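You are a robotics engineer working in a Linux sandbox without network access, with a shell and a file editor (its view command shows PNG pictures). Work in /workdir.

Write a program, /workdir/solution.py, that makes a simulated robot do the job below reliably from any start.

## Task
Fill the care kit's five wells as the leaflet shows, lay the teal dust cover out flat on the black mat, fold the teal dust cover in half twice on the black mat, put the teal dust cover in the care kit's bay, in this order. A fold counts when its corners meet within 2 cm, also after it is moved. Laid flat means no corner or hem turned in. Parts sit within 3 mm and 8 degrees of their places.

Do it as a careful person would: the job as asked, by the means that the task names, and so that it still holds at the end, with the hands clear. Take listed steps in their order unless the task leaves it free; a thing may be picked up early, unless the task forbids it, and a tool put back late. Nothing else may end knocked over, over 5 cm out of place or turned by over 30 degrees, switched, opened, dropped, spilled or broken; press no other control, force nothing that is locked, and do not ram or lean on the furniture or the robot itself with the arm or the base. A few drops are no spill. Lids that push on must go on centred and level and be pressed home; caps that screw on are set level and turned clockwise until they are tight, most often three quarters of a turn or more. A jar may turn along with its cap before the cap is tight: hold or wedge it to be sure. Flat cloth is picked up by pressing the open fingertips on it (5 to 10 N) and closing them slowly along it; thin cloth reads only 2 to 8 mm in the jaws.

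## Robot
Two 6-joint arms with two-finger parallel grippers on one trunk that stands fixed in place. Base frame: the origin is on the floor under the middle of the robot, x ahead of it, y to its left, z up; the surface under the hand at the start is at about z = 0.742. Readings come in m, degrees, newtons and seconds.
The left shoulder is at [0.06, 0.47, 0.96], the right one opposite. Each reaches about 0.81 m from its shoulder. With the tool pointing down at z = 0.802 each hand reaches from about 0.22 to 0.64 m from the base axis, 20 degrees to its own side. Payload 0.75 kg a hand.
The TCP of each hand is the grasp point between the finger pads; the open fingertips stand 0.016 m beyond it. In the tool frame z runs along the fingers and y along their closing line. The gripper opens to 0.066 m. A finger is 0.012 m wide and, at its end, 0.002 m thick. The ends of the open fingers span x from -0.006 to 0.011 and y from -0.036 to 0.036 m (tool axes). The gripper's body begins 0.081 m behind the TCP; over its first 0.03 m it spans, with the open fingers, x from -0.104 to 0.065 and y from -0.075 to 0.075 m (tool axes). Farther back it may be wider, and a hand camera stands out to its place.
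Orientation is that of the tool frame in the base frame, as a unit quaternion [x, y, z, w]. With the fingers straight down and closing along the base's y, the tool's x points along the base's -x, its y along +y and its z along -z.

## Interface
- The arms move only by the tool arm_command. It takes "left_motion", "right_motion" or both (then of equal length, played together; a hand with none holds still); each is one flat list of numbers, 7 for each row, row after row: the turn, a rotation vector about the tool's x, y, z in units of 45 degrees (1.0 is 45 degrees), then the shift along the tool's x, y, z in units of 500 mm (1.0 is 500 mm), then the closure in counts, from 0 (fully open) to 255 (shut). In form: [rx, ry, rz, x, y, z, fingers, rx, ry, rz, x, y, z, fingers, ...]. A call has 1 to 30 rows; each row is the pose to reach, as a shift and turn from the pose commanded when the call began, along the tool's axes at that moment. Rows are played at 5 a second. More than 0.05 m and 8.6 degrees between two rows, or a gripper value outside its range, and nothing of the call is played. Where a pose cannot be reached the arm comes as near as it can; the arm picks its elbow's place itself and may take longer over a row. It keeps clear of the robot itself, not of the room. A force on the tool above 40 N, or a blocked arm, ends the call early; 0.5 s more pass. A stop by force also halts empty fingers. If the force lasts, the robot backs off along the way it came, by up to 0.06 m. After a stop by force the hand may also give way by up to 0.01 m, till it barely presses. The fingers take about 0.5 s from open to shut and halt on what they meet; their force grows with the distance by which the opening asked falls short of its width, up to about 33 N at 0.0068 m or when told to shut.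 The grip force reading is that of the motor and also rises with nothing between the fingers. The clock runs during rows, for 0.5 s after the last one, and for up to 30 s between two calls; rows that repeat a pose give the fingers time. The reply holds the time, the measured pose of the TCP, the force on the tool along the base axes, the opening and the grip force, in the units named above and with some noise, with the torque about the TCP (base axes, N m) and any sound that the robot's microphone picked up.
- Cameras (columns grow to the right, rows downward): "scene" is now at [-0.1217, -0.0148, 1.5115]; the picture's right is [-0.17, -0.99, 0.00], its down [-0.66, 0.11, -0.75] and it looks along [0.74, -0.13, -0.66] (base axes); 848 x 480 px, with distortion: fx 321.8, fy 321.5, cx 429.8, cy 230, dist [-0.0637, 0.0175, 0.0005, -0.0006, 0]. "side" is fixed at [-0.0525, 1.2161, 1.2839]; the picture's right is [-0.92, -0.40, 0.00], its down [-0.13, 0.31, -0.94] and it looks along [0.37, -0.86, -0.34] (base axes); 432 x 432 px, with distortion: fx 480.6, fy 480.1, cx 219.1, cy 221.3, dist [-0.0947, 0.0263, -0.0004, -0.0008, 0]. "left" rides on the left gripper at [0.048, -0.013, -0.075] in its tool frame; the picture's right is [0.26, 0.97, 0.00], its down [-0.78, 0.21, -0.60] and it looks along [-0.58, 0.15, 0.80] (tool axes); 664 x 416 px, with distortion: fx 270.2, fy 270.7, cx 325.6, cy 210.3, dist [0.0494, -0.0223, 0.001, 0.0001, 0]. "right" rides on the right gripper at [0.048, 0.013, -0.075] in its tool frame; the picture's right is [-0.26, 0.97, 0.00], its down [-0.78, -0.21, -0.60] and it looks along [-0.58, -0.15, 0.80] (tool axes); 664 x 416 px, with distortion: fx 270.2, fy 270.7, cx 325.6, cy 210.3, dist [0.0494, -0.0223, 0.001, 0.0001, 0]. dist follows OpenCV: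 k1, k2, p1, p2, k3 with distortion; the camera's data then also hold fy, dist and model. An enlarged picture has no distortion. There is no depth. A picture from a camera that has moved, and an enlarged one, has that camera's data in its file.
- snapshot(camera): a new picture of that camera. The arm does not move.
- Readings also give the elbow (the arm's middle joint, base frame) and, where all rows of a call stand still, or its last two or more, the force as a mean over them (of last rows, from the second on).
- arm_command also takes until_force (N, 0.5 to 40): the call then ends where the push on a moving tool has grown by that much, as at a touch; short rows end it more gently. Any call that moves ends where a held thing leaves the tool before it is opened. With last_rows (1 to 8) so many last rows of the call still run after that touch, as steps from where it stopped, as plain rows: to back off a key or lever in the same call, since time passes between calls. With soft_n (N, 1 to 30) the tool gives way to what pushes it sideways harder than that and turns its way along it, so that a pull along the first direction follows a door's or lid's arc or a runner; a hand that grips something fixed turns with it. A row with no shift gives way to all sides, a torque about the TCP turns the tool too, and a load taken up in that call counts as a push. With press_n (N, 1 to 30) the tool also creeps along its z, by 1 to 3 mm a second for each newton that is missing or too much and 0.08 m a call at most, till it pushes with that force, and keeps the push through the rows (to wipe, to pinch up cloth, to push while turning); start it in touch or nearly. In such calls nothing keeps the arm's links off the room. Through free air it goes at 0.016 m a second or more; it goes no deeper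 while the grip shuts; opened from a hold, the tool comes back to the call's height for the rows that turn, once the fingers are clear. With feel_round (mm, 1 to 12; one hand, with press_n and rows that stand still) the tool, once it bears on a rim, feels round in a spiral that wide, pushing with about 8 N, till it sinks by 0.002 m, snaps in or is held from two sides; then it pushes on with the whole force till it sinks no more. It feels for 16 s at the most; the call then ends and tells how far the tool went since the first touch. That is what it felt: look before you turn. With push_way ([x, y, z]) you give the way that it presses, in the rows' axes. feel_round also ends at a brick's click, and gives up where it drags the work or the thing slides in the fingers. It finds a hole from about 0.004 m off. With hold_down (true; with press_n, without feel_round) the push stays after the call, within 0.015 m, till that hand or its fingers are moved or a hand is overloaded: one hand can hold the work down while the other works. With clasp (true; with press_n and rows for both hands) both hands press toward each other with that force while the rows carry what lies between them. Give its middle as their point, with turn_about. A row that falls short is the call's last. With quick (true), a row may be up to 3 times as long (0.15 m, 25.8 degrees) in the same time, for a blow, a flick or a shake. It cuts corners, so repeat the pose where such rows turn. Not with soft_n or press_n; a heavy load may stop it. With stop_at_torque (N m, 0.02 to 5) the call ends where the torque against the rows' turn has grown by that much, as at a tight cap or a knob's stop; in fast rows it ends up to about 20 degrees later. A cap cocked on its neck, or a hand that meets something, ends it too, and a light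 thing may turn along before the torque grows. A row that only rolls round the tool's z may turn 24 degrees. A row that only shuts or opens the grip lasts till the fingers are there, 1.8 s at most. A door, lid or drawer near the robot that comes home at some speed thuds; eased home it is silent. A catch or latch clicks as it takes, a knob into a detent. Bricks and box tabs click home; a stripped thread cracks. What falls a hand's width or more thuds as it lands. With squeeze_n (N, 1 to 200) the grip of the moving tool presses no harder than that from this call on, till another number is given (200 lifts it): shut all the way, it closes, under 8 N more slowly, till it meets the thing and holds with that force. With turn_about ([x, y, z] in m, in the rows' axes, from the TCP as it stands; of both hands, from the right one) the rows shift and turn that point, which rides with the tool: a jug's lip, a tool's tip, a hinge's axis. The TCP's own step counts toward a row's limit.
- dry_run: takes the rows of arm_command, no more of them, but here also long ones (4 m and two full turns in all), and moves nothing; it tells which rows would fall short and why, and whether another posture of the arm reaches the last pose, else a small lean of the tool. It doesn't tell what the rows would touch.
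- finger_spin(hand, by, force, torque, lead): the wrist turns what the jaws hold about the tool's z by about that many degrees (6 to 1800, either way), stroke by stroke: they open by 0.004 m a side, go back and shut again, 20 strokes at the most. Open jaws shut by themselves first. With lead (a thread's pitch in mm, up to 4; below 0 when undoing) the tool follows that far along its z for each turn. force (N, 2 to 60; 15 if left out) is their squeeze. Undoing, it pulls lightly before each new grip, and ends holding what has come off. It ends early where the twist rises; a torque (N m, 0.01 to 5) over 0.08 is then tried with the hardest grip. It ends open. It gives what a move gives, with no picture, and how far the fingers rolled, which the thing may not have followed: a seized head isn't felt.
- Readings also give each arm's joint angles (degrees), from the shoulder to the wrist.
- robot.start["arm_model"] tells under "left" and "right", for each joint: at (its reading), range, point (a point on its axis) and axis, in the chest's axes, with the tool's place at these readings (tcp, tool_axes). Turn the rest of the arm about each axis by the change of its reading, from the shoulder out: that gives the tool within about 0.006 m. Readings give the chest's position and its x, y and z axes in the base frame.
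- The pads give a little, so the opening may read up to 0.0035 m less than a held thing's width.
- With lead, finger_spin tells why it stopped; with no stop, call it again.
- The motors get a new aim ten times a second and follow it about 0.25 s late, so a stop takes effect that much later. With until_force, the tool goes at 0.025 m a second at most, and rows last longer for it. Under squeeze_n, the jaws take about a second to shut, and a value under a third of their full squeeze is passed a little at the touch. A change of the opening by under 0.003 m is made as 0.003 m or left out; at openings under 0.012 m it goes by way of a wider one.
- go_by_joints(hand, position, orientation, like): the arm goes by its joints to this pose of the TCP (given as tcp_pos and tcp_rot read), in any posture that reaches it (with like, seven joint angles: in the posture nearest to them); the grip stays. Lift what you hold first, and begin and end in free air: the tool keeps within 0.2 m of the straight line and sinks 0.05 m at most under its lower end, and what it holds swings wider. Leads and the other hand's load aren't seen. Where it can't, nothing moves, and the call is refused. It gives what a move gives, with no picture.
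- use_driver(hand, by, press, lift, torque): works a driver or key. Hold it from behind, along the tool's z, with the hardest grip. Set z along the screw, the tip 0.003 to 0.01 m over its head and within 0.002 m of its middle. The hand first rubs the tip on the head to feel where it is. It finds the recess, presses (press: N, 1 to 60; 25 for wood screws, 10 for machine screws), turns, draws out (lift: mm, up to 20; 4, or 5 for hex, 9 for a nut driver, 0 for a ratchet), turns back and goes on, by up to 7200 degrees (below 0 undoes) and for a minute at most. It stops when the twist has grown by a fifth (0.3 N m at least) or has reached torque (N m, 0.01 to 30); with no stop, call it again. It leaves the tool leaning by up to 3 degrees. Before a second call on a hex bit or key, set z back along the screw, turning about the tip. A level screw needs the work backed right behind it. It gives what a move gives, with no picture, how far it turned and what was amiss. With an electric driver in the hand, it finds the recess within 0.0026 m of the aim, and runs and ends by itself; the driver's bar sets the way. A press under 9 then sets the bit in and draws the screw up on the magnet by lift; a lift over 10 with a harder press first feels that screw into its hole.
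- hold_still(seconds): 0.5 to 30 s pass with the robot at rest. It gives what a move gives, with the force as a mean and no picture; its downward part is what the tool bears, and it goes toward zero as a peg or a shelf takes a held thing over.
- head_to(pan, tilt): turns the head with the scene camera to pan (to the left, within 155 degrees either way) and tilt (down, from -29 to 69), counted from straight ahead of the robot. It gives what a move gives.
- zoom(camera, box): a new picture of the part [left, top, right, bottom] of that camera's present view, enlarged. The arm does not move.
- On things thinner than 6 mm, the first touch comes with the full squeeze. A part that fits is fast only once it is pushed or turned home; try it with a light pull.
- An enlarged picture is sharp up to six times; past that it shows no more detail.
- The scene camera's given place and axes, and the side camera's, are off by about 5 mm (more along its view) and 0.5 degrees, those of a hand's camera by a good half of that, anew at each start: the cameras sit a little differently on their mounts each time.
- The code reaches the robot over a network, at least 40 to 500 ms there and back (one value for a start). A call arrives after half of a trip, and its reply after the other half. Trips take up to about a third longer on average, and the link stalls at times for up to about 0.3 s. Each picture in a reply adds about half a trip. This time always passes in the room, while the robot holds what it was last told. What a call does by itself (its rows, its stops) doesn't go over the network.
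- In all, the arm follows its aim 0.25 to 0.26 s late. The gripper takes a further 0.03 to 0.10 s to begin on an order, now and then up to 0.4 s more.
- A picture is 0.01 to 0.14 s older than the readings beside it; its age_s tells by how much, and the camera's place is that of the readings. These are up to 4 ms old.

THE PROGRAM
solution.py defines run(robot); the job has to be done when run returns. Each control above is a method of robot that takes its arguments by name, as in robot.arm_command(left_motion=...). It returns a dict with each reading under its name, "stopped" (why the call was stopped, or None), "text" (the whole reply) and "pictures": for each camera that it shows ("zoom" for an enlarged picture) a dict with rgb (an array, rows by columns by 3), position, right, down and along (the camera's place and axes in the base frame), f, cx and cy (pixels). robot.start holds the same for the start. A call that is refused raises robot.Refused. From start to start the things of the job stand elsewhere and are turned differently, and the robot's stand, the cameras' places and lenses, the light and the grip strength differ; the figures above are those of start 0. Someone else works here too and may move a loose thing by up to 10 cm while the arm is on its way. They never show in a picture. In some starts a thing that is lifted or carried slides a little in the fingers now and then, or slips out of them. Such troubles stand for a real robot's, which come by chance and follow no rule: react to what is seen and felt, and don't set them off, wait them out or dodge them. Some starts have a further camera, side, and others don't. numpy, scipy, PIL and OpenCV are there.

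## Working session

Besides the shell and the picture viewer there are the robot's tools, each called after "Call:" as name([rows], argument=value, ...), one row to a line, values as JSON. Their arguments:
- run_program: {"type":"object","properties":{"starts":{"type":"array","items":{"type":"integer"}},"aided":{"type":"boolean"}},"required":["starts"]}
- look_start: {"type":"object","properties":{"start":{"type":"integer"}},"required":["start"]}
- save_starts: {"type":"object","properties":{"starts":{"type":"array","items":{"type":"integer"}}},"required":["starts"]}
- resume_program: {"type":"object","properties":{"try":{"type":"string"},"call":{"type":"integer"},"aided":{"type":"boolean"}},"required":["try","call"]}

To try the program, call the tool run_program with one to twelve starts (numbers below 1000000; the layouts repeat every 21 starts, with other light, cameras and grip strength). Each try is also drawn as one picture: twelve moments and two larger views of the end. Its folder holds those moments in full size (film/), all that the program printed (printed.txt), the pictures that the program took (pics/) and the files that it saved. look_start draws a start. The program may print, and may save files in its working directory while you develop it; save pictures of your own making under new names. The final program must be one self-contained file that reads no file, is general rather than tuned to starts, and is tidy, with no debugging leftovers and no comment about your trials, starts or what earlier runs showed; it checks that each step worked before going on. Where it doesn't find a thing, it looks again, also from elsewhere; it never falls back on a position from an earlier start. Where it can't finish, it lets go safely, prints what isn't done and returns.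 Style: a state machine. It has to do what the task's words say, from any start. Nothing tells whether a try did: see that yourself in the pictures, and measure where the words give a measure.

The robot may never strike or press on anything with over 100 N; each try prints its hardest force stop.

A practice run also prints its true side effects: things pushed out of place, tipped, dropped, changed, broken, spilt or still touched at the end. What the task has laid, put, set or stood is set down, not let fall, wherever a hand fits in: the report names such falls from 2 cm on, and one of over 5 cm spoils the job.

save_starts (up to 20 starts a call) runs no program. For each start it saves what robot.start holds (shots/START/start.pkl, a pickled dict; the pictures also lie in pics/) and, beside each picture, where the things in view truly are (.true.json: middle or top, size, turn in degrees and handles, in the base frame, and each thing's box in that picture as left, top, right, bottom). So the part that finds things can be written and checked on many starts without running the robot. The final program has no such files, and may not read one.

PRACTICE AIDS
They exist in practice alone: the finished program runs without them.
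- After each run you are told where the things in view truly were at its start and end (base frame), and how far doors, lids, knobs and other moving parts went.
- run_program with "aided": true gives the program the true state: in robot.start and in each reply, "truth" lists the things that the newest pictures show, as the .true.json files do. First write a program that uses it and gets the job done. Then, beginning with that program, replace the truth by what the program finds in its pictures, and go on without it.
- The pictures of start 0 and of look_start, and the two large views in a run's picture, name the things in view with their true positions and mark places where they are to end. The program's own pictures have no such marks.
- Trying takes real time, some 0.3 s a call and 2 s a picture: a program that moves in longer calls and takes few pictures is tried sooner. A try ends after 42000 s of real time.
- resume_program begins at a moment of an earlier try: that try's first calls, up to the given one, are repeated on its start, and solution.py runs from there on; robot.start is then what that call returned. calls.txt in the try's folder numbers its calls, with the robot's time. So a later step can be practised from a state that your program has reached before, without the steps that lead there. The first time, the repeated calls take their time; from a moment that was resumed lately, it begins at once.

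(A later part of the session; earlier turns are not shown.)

```bash
cd /workdir/dev; cat p7_pinch.py p7_moves.py
```

```text
# ---------------------------------------------------------------- handling the cloth

STIFFNESS = np.array([340.0, 340.0, 340.0, 100.0, 100.0, 100.0])  # N m a radian, for each joint
PRESS = 7.0
LAYER = 0.002
DECK = Block((0.0, 0.0), 0.895, half=(0.157, 0.8))  # the robot's own


class Slip(Trouble):
    """What a hand held has left it."""


class Pinch:
    """Where and how a hand pinches cloth.

    layers counts the cloth under the finger on the tool's -y and +y side; still is the side (-1 or 1) whose
    finger stays put while the other sweeps, or 0 if both move.
    """

    def __init__(self, point, azimuth, tilt, opening, layers, still=0, cost=0.0):
        self.point, self.azimuth, self.tilt, self.opening = np.array(point[:2], float), azimuth, tilt, opening
        self.layers, self.still, self.cost = layers, still, cost
        self.base = MAT_Z

    def pose(self, rise=0.0, opening=None):
        """The tool's pose once the jaws have closed to this opening."""
        opening = max(self.opening if opening is None else opening, 2 * LAYER * max(*self.layers, 1))
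        low, high = (max(LAYER * count - 0.001, 0.0006) for count in self.layers)
        bank = float(np.clip((high - low) / opening, -0.12, 0.12))
        centre = self.point + self.still * way(self.azimuth + 90) * (self.opening - opening) / 2
        level = (low + high) / 2 + self.still * (high - low - bank * opening) / 2
        level += 0.005 * abs(math.sin(math.radians(self.tilt)))
        return tip_pose(at(centre, self.base + level + rise), attitude(self.azimuth, self.tilt, math.degrees(bank)))

    def shut(self):
        """Where the fingers meet."""
        return self.point + self.still * way(self.azimuth + 90) * self.opening / 2


def azimuth_of(axes):
    return heading(axes[:, 1]) - 90


def upright(arm, tip, azimuth):
    """The pose with the fingers' ends at tip, as upright as the reach and as near the azimuth as the wrist allows."""
    bearing = arm.bearing(tip)
    return leaned(arm, np.asarray(tip, float), attitude(bearing + np.clip(wrap(azimuth - bearing), -120, 120)))


def pinch_options(arm, point, jaw_way, opening, layers, still, blocks, cost=0.0):
    """The ways, best first, in which the arm can pinch with jaws that close along jaw_way."""
    options = []
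    for flip in (1, -1):
        azimuth = jaw_way - 90 * flip
        swing = wrap(azimuth - arm.bearing(point))
        for tilt in (-40, -34, -28, -20, -10, 0, 10, 20, 28, 34, 40) if abs(swing) < 165 else ():
            plan = Pinch(point, azimuth, tilt, opening, layers[::flip], still * flip)
            stretch = [arm.stretch(*plan.pose(0.0, width)) for width in (opening, 0.0)]
            plan.cost = cost + (tilt / 25) ** 2 + (swing / 80) ** 2 + max(0, max(stretch) - 0.57) * 80
            if min(stretch) > 0.24 and max(stretch) < 0.588:
                options.append(plan)
    for plan in sorted(options, key=lambda plan: plan.cost):
        if hand_gap(plan.pose(), opening, blocks) > 0.005:
            q = arm.posture(*plan.pose())
            if q is not None and abs(q[5]) < 2.88 and q[4] > 0.3 and forearm_gap(arm, q, blocks) > 0.01:
                yield plan


def plan_pinch(arm, outline, spot, jaw_way, blocks, weight, facing):
    """The best way for this arm to pinch the cloth at the spot, with jaws closing about along jaw_way; or None.

    If facing is a point, the hand's azimuth has to be toward it.
    """
    plans = []
    for off in sorted(range(-60, 61, 10), key=abs):
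        cost = weight * (off / 20) ** 2
        if all(cost < plan.cost for plan in plans):
            point, opening = outline.bite(spot, jaw_way + off, 0.056)
            layers = (outline.inside(point + np.outer([-1, 1], way(jaw_way + off)) * opening / 2) > 0).astype(int)
            options = pinch_options(arm, point, jaw_way + off, opening, layers, layers[1] - layers[0], blocks, cost)
            plans += itertools.islice((plan for plan in options
                                       if facing is None or way(plan.azimuth) @ unit(facing[:2] - spot) > -0.1), 1)
    return min(plans, key=lambda plan: plan.cost, default=None)


def plan_tip_pinch(arm, outline, tip, blocks, facing=None):
    """A pinch astride a pointed tip, or across the edge of a blunt one."""
    pointed = tip.angle < 118
    spot = tip.point + tip.inward * (0.022 if tip.angle < 85 else 0.016)
    return plan_pinch(arm, outline, spot, heading(tip.inward) + 90 * pointed, blocks, 1.0 if pointed else 0.3, facing)


def holds(arm):
    return arm.grip > 250 and arm.opening > 0.0003


def pressing(arm, q, force, opening):
    """The row that holds the fingertips at this posture and presses them down; it leads the joints past their friction."""
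    pos, _, points, ways = arm.chain(q)
    levers, (sag, trail) = Arm.jacobian(pos, points, ways)[2], arm.play(q)
    return np.r_[q - sag - force * levers / STIFFNESS - trail * np.clip(levers / 0.15, -1, 1) * np.clip(force, 0, 1), counts(opening)]


def pinch(rig, plans, blocks, tries=1):
    """Presses the open fingertips down, closes them slowly and lifts a little; returns the hands that hold cloth."""
    travel(rig, {name: plan.pose(0.035) for name, plan in plans.items()}, blocks,
           {name: plan.opening for name, plan in plans.items()})
    empty = dict(plans)
    for left in reversed(range(tries)):
        touch_down(rig, empty)
        gather(rig, empty)
        lift_pinch(rig, empty)
        empty = {name: plan for name, plan in empty.items() if not holds(rig[name])}
        if not empty or not left:
            break
        hook("note", "pinch again", list(empty))
        for name, plan in empty.items():
            plan.opening = min(plan.opening + 0.005, 0.064)
            rig.jaws([name], plan.opening)
    return [name for name in plans if name not in empty]


def touch_down(rig, plans):
    """Lowers the open fingertips onto the cloth and presses them down."""
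    hook("hover", rig, plans)
    postures = rig.trace({name: [plan.pose()] for name, plan in plans.items()}, 0.035, 36)
    rig.send({name: rig.aims(name, postures[name]) + [pressing(rig[name], postures[name][-1], PRESS, plan.opening)]
              for name, plan in plans.items()})
    hook("down", rig, plans)


def draw_back(rig, name, plan, shift):
    """Moves the pressing fingertips, and the top layer with them, by this shift."""
    arm, start, goal = rig[name], rig[name].tip[:2], plan.point + shift
    for _ in range(4):
        left = length(shift) - (arm.tip[:2] - start) @ unit(shift)
        if left < 0.0015:
            break
        rows = []
        for _ in range(3):
            plan.point = plan.point + unit(shift) * left / 3
            rows.append(pressing(arm, arm.nearest(*plan.pose(), arm.q), 0.6 * PRESS, plan.opening))
        rig.send({name: rows})
    plan.point = goal
    return length(shift)


def gather(rig, plans):
    """Closes the pressing fingertips slowly."""
    tracks = {name: [] for name in plans}
    for name, plan in plans.items():
        q = rig[name].q
        for share in np.linspace(1, 0, 17)[1:]:
            q = rig[name].nearest(*plan.pose(0.0, share * plan.opening), q)
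            tracks[name].append(pressing(rig[name], q, PRESS * (0.4 + 0.5 * share), share * plan.opening))
    done = 0
    for least in range(1, 16, 2):
        if rig.send({name: track[done:] for name, track in tracks.items()}):
            break
        done = max(least, min(int(np.interp(-rig[name].opening, [-plan.opening, 0], [-1, 15])) for name, plan in plans.items()))
    hook("shut", rig, plans)


def lift_pinch(rig, plans, rise=0.035):
    rig.jaws(plans, 0.0)
    for _ in range(3):
        if rig.move({name: [plan.pose(rise, 0.0)] for name, plan in plans.items()}, speed=0.05, opening=0.0):
            break
    hook("lift", rig, plans)


def grip_ridge(rig, name, plan, point):
    """Opens the jaws over the ridge that they have raised, and shuts them on it at this point without pressing down."""
    rig.move({name: [plan.pose(0.004, 0.0)]}, 0.03)
    rig.move({name: [plan.pose(0.012, 0.0)]}, 0.02, opening=0.034)
    plan.point = point
    rig.move({name: [plan.pose(0.012, 0.0), plan.pose(0.004, 0.0)]}, 0.03)
    hook("astride", rig, {name: plan})
    rig.jaws([name], 0.0, 6)


def carry_along(rig, postures, holders=None):
    """Moves hands, of which these or all hold something, and goes on after a stop as long as they still hold it."""
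    for _ in range(4):
        arrived = rig.follow(postures)
        if not all(holds(rig[name]) for name in holders or postures):
            raise Slip("the load slipped out of the fingers")
        if arrived:
            return
        done = int(np.argmin(sum(length(np.array(track) - rig[name].q) for name, track in postures.items())))
        postures = {name: [rig[name].q] + track[min(done + 1, len(track) - 1):] for name, track in postures.items()}
    raise Trouble(f"the hand keeps being stopped: {rig.stopped}")


def carry(rig, paths, speed=0.13):
    carry_along(rig, rig.trace(paths, speed, 36))


def held_path(rig, pinches, steps):
    """Poses that carry what these pinches hold, taut and as one piece, through steps of (place, rise, turn)."""
    middle, paths = np.mean([plan.point for plan in pinches.values()], 0), {}
    for name, plan in pinches.items():
        arm, (pos, axes), paths[name] = rig[name], plan.pose(0.0, 0.0), []
        offset = plan.point - middle + 0.0013 * unit(plan.point - middle)
        for place, rise, turn in steps:
            tip = at(place, (pos + axes @ TIP)[2] + rise) + rot(UP * math.radians(turn)) @ at(offset, 0.0)
            swing = wrap(plan.azimuth - arm.bearing(plan.point)) + turn + arm.bearing(plan.point) - arm.bearing(tip)
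            twist = np.clip(swing, -155, 155) - swing
            paths[name].append(leaned(arm, tip, rot(UP * math.radians(turn + twist)) @ axes, 0.585))
    return paths


def let_go(rig, aways, opening=0.03):
    """Opens the jaws, each toward the given direction while its other finger stays put, and lifts them clear."""
    starts = {}
    for name, away in aways.items():
        axes = rig[name].pose[1]
        shift = axes[:, 1] * float(np.clip(3 * (at(away, 0.0) @ axes[:, 1]), -1, 1)) * opening / 2
        starts[name] = rig[name].tip + at(shift, max(shift[2], 0.0) + 0.001), axes
    rig.move({name: [leaned(rig[name], tip, axes, 0.588)] for name, (tip, axes) in starts.items()}, 0.02, opening=opening)
    rig.move({name: [leaned(rig[name], tip + at(aways[name] * out, up), axes, 0.588) for out, up in ((0.004, 0.025), (0.01, 0.06))]
              for name, (tip, axes) in starts.items()}, speed=0.08, opening=opening)


def flat_axes(side, direction, dip, roll=0.0):
    """Tool axes for a flat grip from the left or the right: one finger above the other, pointing down by dip."""
    return attitude(side * direction, 90 - dip) @ rot([0, 0, -side * math.radians(90 + roll)])


def flat_pose(tip, axes, opening):
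    """The pose that puts the end of the lower finger at tip."""
    return tip_pose(tip + axes[:, 1] * np.sign(axes[2, 1]) * opening / 2, axes)


def draw_out(rig, names, opening=0.018):
    """Opens leaning jaws above their lower fingers, and draws them back from the cloth."""
    paths = {}
    for name in names:
        tip, axes = rig[name].tip, rig[name].pose[1]
        tip = tip + axes[:, 1] * np.clip(3 * axes[2, 1], -1, 1) * opening / 2
        paths[name] = [leaned(rig[name], tip - back * axes[:, 2], axes, 0.588) for back in (0.0, 0.07)]
    rig.move({name: path[:1] for name, path in paths.items()}, 0.02, opening=opening)
    rig.move({name: path[1:] for name, path in paths.items()}, 0.06)


def pointing_in(arm, tip, dip, roll):
    """The pose at tip in which the fingers point across to the other side, as far as the reach allows."""
    for direction in range(-90, -44, 2):
        axes = flat_axes(SIDE[arm.name], direction, dip, roll)
        if arm.stretch(*tip_pose(tip, axes)) < 0.58:
            break
    return leaned(arm, np.asarray(tip), axes, 0.582)

# ---------------------------------------------------------------- handling the containers

SQUEEZE = 24.0

# the hand, how high on the item and how deep it grips, its axes there and at the goal, the goal, and whether that is a well
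Move = collections.namedtuple("Move", "name height depth take put goal packs")


def swing_onto(start, end):
    """The shortest turn that takes one direction onto another."""
    normal = cross(start, end)
    return rot(unit(normal) * math.atan2(length(normal), start @ end))


def stands(place):
    return place.axis[2] > 0.8


def grip_pose(place, axes, height, depth):
    """The pose in which the fingers reach so deep past the item's axis, at this height on it."""
    return tip_pose(place.foot + height * place.axis + depth * axes[:, 2], axes)


def best_grip(arm, place, tilt, height, depth, opening, blocks):
    """The best axes for a hand that is tilted so far against the item's axis: (cost, axes) or None."""
    options, frame = [], swing_onto(UP, place.axis)
    for azimuth in heading(place.axis) + np.arange(0, 360, 15):
        axes = frame @ attitude(azimuth, tilt)
        pose = grip_pose(place, axes, height, depth)
        swing, stretch = wrap(azimuth_of(axes) - arm.bearing(pose[0])), arm.stretch(*pose)
        if axes[2, 2] < -0.55 and abs(axes[2, 1]) < 0.2 and abs(swing) < 140 and 0.24 < stretch < 0.583:
            gap = hand_gap(pose, opening, blocks)
            if gap > 0.003:
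                view = least_gap(blocks, np.linspace(place.foot, pose[0] + axes @ CAMERA_PLACE + 0.03 * UP, 12))
                cost = (8 * (1 + axes[2, 2]) + (swing / 90) ** 2 + 60 * max(stretch - 0.565, 0)
                        + 200 * max(0.016 - gap, 0) + 150 * np.clip(0.012 - view, 0, 0.02))
                options.append((cost, axes, pose))
    for cost, axes, pose in sorted(options, key=lambda option: option[0]):
        q = arm.posture(*pose)
        if q is not None and abs(q[5]) < 2.6 and q[4] > 0.3 and forearm_gap(arm, q, blocks) > 0.01:
            return cost, axes
    return None


def clear_opening(item, packs=False):
    return min(2 * item.radius + (0.009 if packs else 0.022), FULL_OPENING)


def plan_move(arms, item, place, goal, blocks, packs=False):
    """The best way for one of these arms to take the item from its place to the goal; or None."""
    if stands(place):
        tilts, height, depth = range(0, 30 if packs else 50, 10), item.grip, 0.007
    else:
        tilts = (-45, 45, -36, 36, -54, 54) if stands(goal) else (-90, 90, -70, 70, -55, 55)
        height, depth = item.height / 2, min(item.radius - 0.004, 0.01)
    moves = []
    for arm, tilt in itertools.product(arms, tilts):
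        take = best_grip(arm, place, tilt, height, depth, clear_opening(item), blocks)
        put = take and best_grip(arm, goal, tilt, height, depth, clear_opening(item, packs), blocks)
        if put:
            moves.append((take[0] + put[0], Move(arm.name, height, depth, take[1], put[1], goal, packs)))
    return min(moves, key=lambda move: move[0])[1] if moves else None


def grips(arm, item):
    return abs(arm.opening - 2 * item.radius + 0.001) < 0.006


class Load:
    """An item in a hand: its place in the tool's frame, and how its near side looks from the hand camera."""

    def __init__(self, arm, item, place, camera):
        self.arm, self.item = arm, item
        pos, axes = arm.pose
        self.foot, self.axis = (place.foot - pos) @ axes * [1, 0, 1], unit(place.axis @ axes * [1, 0, 1])
        self.facing = unit(cross(cross(self.axis, CAMERA_PLACE - self.foot), self.axis))
        self.marks = self.markings(camera, self.foot, self.axis, self.facing)

    @property
    def place(self):
        pos, axes = self.arm.pose
        return Place(pos + axes @ self.foot, axes @ self.axis)

    @property
    def points(self):
        return hull_points(self.item, Place(self.foot, self.axis))

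    def held(self):
        return grips(self.arm, self.item)

    def pose_for(self, place, axes):
        """The tool's pose, with axes near these, that brings the item to this place."""
        axes = swing_onto(axes @ self.axis, place.axis) @ axes
        return place.foot - axes @ self.foot, axes

    def markings(self, camera, feet, axis, facing):
        """The changes of shade along lines up the item's near side, for each of these places of its foot."""
        pos, axes = self.arm.pose
        angles = np.radians(np.linspace(-50, 50, 15))[:, None, None]
        lines = (self.item.radius * (np.cos(angles) * facing + np.sin(angles) * cross(axis, facing))
                 + np.outer(np.arange(0.003, self.item.rings[-1][0] + 0.004, 0.001), axis))
        shades = sample(np.log(camera.rgb.min(2) + 20.0), camera.pixel(pos + (feet[..., None, None, :] + lines) @ axes.T), 0.0)
        changes = np.tanh(8 * ndimage.gaussian_filter1d(shades, 1.0, order=1, mode="nearest"))
        return unit(changes.reshape(*feet.shape[:-1], -1))

    def review(self, camera):
        """Finds out from the hand's picture how the item has slid in the fingers; True if it has swung in them."""
        options, slides, pivot = [], np.arange(-0.024, 0.0241, 0.0005), TIP - [0.0, 0.0, 0.007]
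        for swing in (degrees for degrees in range(-45, 46) if not 0 < abs(degrees) < 5):
            turn = rot([0.0, math.radians(swing), 0.0])
            feet = pivot + (self.foot - pivot + np.outer(slides, self.axis)) @ turn.T
            match = self.markings(camera, feet, turn @ self.axis, turn @ self.facing) @ self.marks - 3 * abs(slides)
            options.append((match.max() - 0.12 * bool(swing), feet[match.argmax()], turn, swing))
        match, foot, turn, swing = max(options, key=lambda option: option[0])
        hook("review", self, match, foot, swing)
        if match > 0.4:
            self.foot, self.axis, self.facing = foot, turn @ self.axis, turn @ self.facing
        return match > 0.4 and swing != 0
```

```bash
cd /workdir; for r in 115 116; do echo == $r; grep -vE "PINCH|^SEE|rect|stopped" runs/${r}_start4/out.txt | cut -c1-220 | tail -32; done; cat dev/hooksm.py; sed -n 1,40p dev/p8a_items.py
```

```text
== 115
resumed from (np.float64(0.0), '/workdir/runs/105_start4/ckpt_66.pkl')
== STATE fold_once 67 t 175
F flat z [1, 11, 3, 1] sides [313, 309, 437, 433]
F ridge    ridge-wise [222, 219, -217, -215] cross [-136, 133, -136, 134] z [1, 8, 3, 1] [2.2, 2.2]
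F laid     ridge-wise [222, 222, -215, -214] cross [-142, -137, -143, -139] z [2, 2, 9, 2] [2.2, 2.2]
== STATE fold_twice 81 t 222
F strip    out [-5, -10, -8, -11] along [220, 220, -216, -215] z [1, 2, 9, 3] width 159 skew 0 [ 0.49  -0.103]
   lines 0.08994367805665363
    downO off [-2, 0, -1] w 11.3 bank -0.22 tilt 10.33
   lines 0.6500575574652712
F bared    out [-6, -10, -8, -11] along [217, 220, -213, -214] hem -3 bare 8 O at -122
    downH off [-1, 1, 0] w 64.0 bank 0.04 tilt -33.81
    astrideH off [-1, 1, 0] w 64.0 bank 0.13 tilt -34.07
    shutH off [0, 1, 0] w 4.9 bank 0.42 tilt -33.90
    openedH off [0, 1, 0] w 4.9 bank 0.40 tilt -33.91
F undrawn  out [16, 12, 11, 9] along [185, 189, -183, -184] O at -142
    downO off [-2, -1, -1] w 50.2 bank -0.13 tilt 0.36
    shutO off [-2, 0, 0] w 11.1 bank -0.33 tilt 0.25
    liftO off [-1, 1, 0] w 3.2 bank 0.08 tilt -0.04
    liftH off [-1, 1, -2] w 4.6 bank 0.33 tilt -33.46
F ridge2   ridge-wise [17, 18, 10, 8] cross [178, 183, -179, -179] z [3, 2, 10, 4] [3.2, 4.6]
F half2    ridge-wise [19, 20, 9, 9] cross [141, 146, -141, -141] z [3, 2, 9, 3] [3.0, 4.6]
F hanging2 ridge-wise [16, 18, 13, 4] cross [9, -14, -16, -13] z [70, 65, 71, 65] [3.0, 4.3]
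F laid2    ridge-wise [21, 23, 9, 6] cross [-171, -183, -188, -188] z [3, 8, 12, 7] [3.8, 4.6]
== END stow 119 303.7
F mat      [[13, 4, 4], [2, 8, 8], [-5, -4, 12], [-9, -8, 7]] GAP 25 plan 25 
== 116
resumed from (np.float64(0.0), '/workdir/runs/105_start4/ckpt_66.pkl')
== STATE fold_once 67 t 175
F flat z [1, 11, 3, 1] sides [313, 309, 437, 433]
F ridge    ridge-wise [221, 219, -217, -215] cross [-136, 132, -135, 133] z [1, 9, 4, 1] [2.2, 1.9]
F laid     ridge-wise [223, 222, -214, -214] cross [-141, -139, -143, -140] z [4, 2, 8, 2] [2.2, 1.9]
== STATE fold_twice 81 t 217
F strip    out [-8, -10, -8, -12] along [221, 220, -216, -216] z [4, 2, 8, 2] width 157 skew 0 [ 0.487 -0.1  ]
   lines 0.10235254178401476
    downO off [-1, 0, -1] w 10.8 bank -0.16 tilt 10.22
   lines 0.5743463595083513
F bared    out [-8, -10, -8, -11] along [217, 220, -213, -215] hem -1 bare 8 O at -120
    downH off [0, 1, 0] w 64.0 bank -0.04 tilt -34.10
    astrideH off [0, 1, 0] w 64.0 bank -0.01 tilt -34.26
    shutH off [1, 1, 0] w 4.6 bank 0.23 tilt -34.41
    openedH off [1, 1, 0] w 4.6 bank 0.29 tilt -34.46
F undrawn  out [15, 11, 15, 1] along [188, 190, -184, -198] O at -141
    downO off [-2, -1, -1] w 49.7 bank -0.29 tilt 0.33
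    shutO off [-2, 0, -2] w 3.2 bank -0.10 tilt 0.20
    liftO off [-2, 2, -3] w 2.2 bank 0.00 tilt 0.12
    liftH off [3, 3, -4] w 4.3 bank 0.65 tilt -34.03
F ridge2   ridge-wise [8, 8, 17, 2] cross [178, 182, -176, -200] z [3, 2, 5, 7] [2.2, 4.3]
F half2    ridge-wise [4, 4, 9, -5] cross [142, 146, -143, -167] z [4, 2, 5, 7] [2.2, 4.3]
F hanging2 ridge-wise [26, 25, 10, -25] cross [-1, -11, -25, -6] z [59, 52, 56, 23] [2.2, 4.3]
F laid2    ridge-wise [21, 20, 4, -32] cross [-173, -184, -187, -214] z [4, 6, 6, 6] [2.2, 4.6]
== STATE stow 120 t 300
F mat      [[21, 12, 4], [11, 14, 6], [3, 0, 6], [-34, -27, 6]] GAP 67 plan 67 top 30 
  kit [ 0.3326 -0.4805] 0.03 [0.87 1.   1.   1.   1.   1.   0.87] true bay [0.515, -0.475, 0.744]
  STROKE right [ 0.5297 -0.0406] out -23 az 67 tilt 36 steep 24
    shut tip [2, -1, 15] w 1.9
TROUBLE the fingers do not get hold of the whole packet
== END recover 135 327.0
_hook=hook
def hook(*a):
    try: hook1(*a)
    except Trouble as e: print('hook',e)
    except Exception:
        import traceback; print(traceback.format_exc())
def seen(job): return job.rig.robot.thing('cover') is not None
def four(job):
    """near-left(top), far-left(bottom), near-right, far-right"""
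    return mine(job)[job.order]
def I(a): return (np.asarray(a)*1e3).round().astype(int).tolist()
def ws(job): return [round(job.rig[h].opening*1e3,1) for h in (job.far,OTHER[job.far])]
def ctx(job): return dict(far=getattr(job,'far',None),mat=(job.mat.centre,job.mat.turn),C=four(job) if seen(job) and hasattr(job,'order') else None)
def around(p,dx,dy,zs): return np.array([[p[0]+a,p[1]+b,z] for a in(-dx,dx) for b in(-dy,dy) for z in zs])
def ridge_frame(job):
    rig=job.rig
    if job.second:
        H,O=rig[OTHER[job.far]].tip,rig[job.far].tip; e=unit((H-O)[:2]); return H,e,-normal_of(e)
    L,R=rig['left'].tip,rig['right'].tip; e=unit((L-R)[:2]); return (L+R)/2,e,-normal_of(e)
def hook1(kind,*a):
    job=JOB; rig=job.rig
    if kind=='flat':
        C=mine(job); job.order=[int(np.argmax(C[:,:2]@v)) for v in ((-1,1),(1,1),(-1,-1),(1,-1))]; job.second=False; C=four(job)
        print('F flat z',I(C[:,2]-MAT_Z),'sides',I(length(C[[0,2,0,1]]-C[[1,3,2,3]])))
    elif kind in('ridge','pairs'):
        tag=a[1]+('2' if job.second and a[1][-1]!='2' else ''); m=(rig['left'].tip+rig['right'].tip)/2
        if tag=='ridge': keep(job,rig.enlarge(around(m,.17,.25,(MAT_Z,m[2]))),tag,**ctx(job))
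        elif tag in('half','hanging'): return
        elif tag=='laid': rig.look('scene')
        elif tag=='hanging2': keep(job,rig.enlarge(around(m,.04,.13,(m[2]+.02,m[2]-.25))),tag,**ctx(job))
        elif tag=='laid2': rig.look('scene')
        else:
            keep(job,rig.enlarge(around(m,.12,.25,(MAT_Z,m[2]))),tag,**ctx(job))
        o,e,n=ridge_frame(job); C=four(job)
        print('F %-8s'%tag,'ridge-wise',I((C[:,:2]-o[:2])@e),'cross',I((C[:,:2]-o[:2])@n),'z',I(C[:,2]-MAT_Z),ws(job))
    elif kind=='strip':
        _,along,out,P=a; job.second=True; C=four(job); job.frame=(P[1],out,along)
        print('F strip    out',I((C[:,:2]-P[1])@out),'along',I((C[:,:2]-P[1])@along),'z',I(C[:,2]-MAT_Z),'width',I((P[1]-P[0])@out),'skew',I((P[1]-P[0])@along),P[0].round(3))
    elif kind=='bared':
        o,out,along=job.frame; keep(job,rig.enlarge(around(o-.06*out,.1,.2,(MAT_Z,))),'bared',**ctx(job)); C=four(job)
        print('F bared    out',I((C[:,:2]-o)@out),'along',I((C[:,:2]-o)@along),'hem',I((a[1]-o)@out),'bare',I(a[2]),'O at',I((rig[job.far].tip[:2]-o)@out))
    elif kind=='undrawn':
        o,out,along=job.frame; keep(job,rig.enlarge(around(o-.06*out,.1,.2,(MAT_Z,))),'bared',**ctx(job)); C=four(job)
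        print('F undrawn  out',I((C[:,:2]-o)@out),'along',I((C[:,:2]-o)@along),'O at',I((rig[job.far].tip[:2]-o)@out))
    elif kind=='tent':
        P=a[1]; h=OTHER[job.far]; o,out,along=job.frame
        keep(job,rig.enlarge(around(o-.06*out,.09,.08,(MAT_Z,MAT_Z+.02))),'tent',**ctx(job)); C=four(job)
        print('F tent     out',I((C[:,:2]-o)@out),'along',I((C[:,:2]-o)@along),ws(job))
    elif kind in('hover','down','shut','lift','astride','opened','over'):
        _,P=a
        if getattr(job,'second',0):
            for h,p in P.items():
                tag=kind+('O' if h==job.far else 'H'); (h!=job.far and kind in('down','opened','astride')) and keep(job,rig.look(h),tag,**ctx(job))
                if kind!='hover': print('   ',tag,'off',I(rig[h].pose[0]-p.pose(.035*(kind=='lift'),None if kind=='down' else 0)[0]),'w %.1f'%(rig[h].opening*1e3),lean(rig,h))
    elif kind=='stack':
        tag=a[1]; job.second=False
        if tag=='laid': keep(job,rig.look('right'),'laid')
        C=four(job); c=C.mean(0); gap=length(C[:,None]-C[None]).max(); plan=length(C[:,None,:2]-C[None,:,:2]).max()
        print('F %-8s'%tag,I(C-at(c,MAT_Z)),'GAP %.0f plan %.0f top %.0f'%(gap*1e3,plan*1e3,(rig.robot.thing('cover')['top_z']-MAT_Z)*1e3),'' if tag=='mat' else 'from bay %s'%I(c[:2]-job.kit.bay))
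        if gap<.08 and tag!='laid': keep(job,rig.enlarge(around(c,.06,.09,(MAT_Z,))),'stack'+tag,**ctx(job))
    elif kind=='stroke':
        _,S,tag=a
        for n,s in S.items():
            if tag=='down': print('  STROKE',n,s.corner,'out %.0f az %.0f tilt %d steep %.0f'%(heading(s.out),s.azimuth,s.tilt,np.degrees(s.steepest)))
            if tag in('over','down'): keep(job,rig.look(n),'scoop'+tag)
            if tag=='shut': keep(job,rig.look(n),'scoop'); print('    shut tip',I(rig[n].tip-at(s.pin,MAT_Z)),'w %.1f'%(rig[n].opening*1e3))
    elif kind=='see':
        _,cam,tag=a; keep(job,cam,tag,**ctx(job)); print('SEE',tag,rig.robot.n,corners_txt(rig.robot),'area',job.cloth and round(job.cloth.area,4))
        if tag in('packet','strip'): print('   rect',job.cloth.rectangle())
        if tag=='inspect': job.second=False
    else: _hook(kind,*a)

# ---------------------------------------------------------------- the job

STRIP_TURN = 12.0  # the strip lies so far off the y axis that both hands reach its middle
CREASE_AT, PACKET_FROM = np.array([0.48, 0.1]), np.array([0.275, -0.025])
INSET, CREASE_INSET, HEM_INSET, HEM_TILT, BARING = 0.026, 0.015, 0.011, 34, 0.007
HEM_OPENING = 0.064
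STAGGER, DRAW_INSET, DRAW_TILT, DRAW_OPENING, CREASE_OPENING = -0.001, 0.045, -10, 0.012, 0.05
BEFORE_TABLE = 0.222
# Laying down cloth that hangs: the share of the way, and the hands' height as a share of its length.
DRAPE = (0.0, 0.82), (0.16, 0.72), (0.37, 0.54), (0.6, 0.33), (0.8, 0.14), (0.92, 0.065), (1.0, 0.045)
# Trailing the packet into the bay: places to the left of the bay's middle, and the hand's heights there.
INTO_BAY = (-0.094, -0.088, -0.07, -0.03, 0.17, 0.3), (0.013, 0.03, 0.053, 0.075, 0.075, 0.035)
SPINE_IN_BAY, TRAIL = np.array([-0.02, -0.094]), 0.18


class Job:
    def __init__(self, robot):
        self.rig = Rig(robot)
        self.mat = None
        self.blocks = []
        self.holder = None
        self.lays = self.rounds = 0
        self.span = None
        self.cloth = None
        self.missed = []
        self.kit, self.leaflet, self.heap_block = None, [], []
        self.places, self.packed, self.tries = {}, set(), collections.Counter()
        self.number = self.move = self.load = self.direction = None
        self.far = self.tail = None
        self.ironed = False

    def rest_pose(self, name):
        arm = self.rig[name]
        bearing = SIDE[name] * 30
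        return at(arm.shoulder[:2] + 0.28 * way(bearing), 1.06), attitude(bearing)

    def survey(self):
        rig = self.rig
        for name in HANDS:
```

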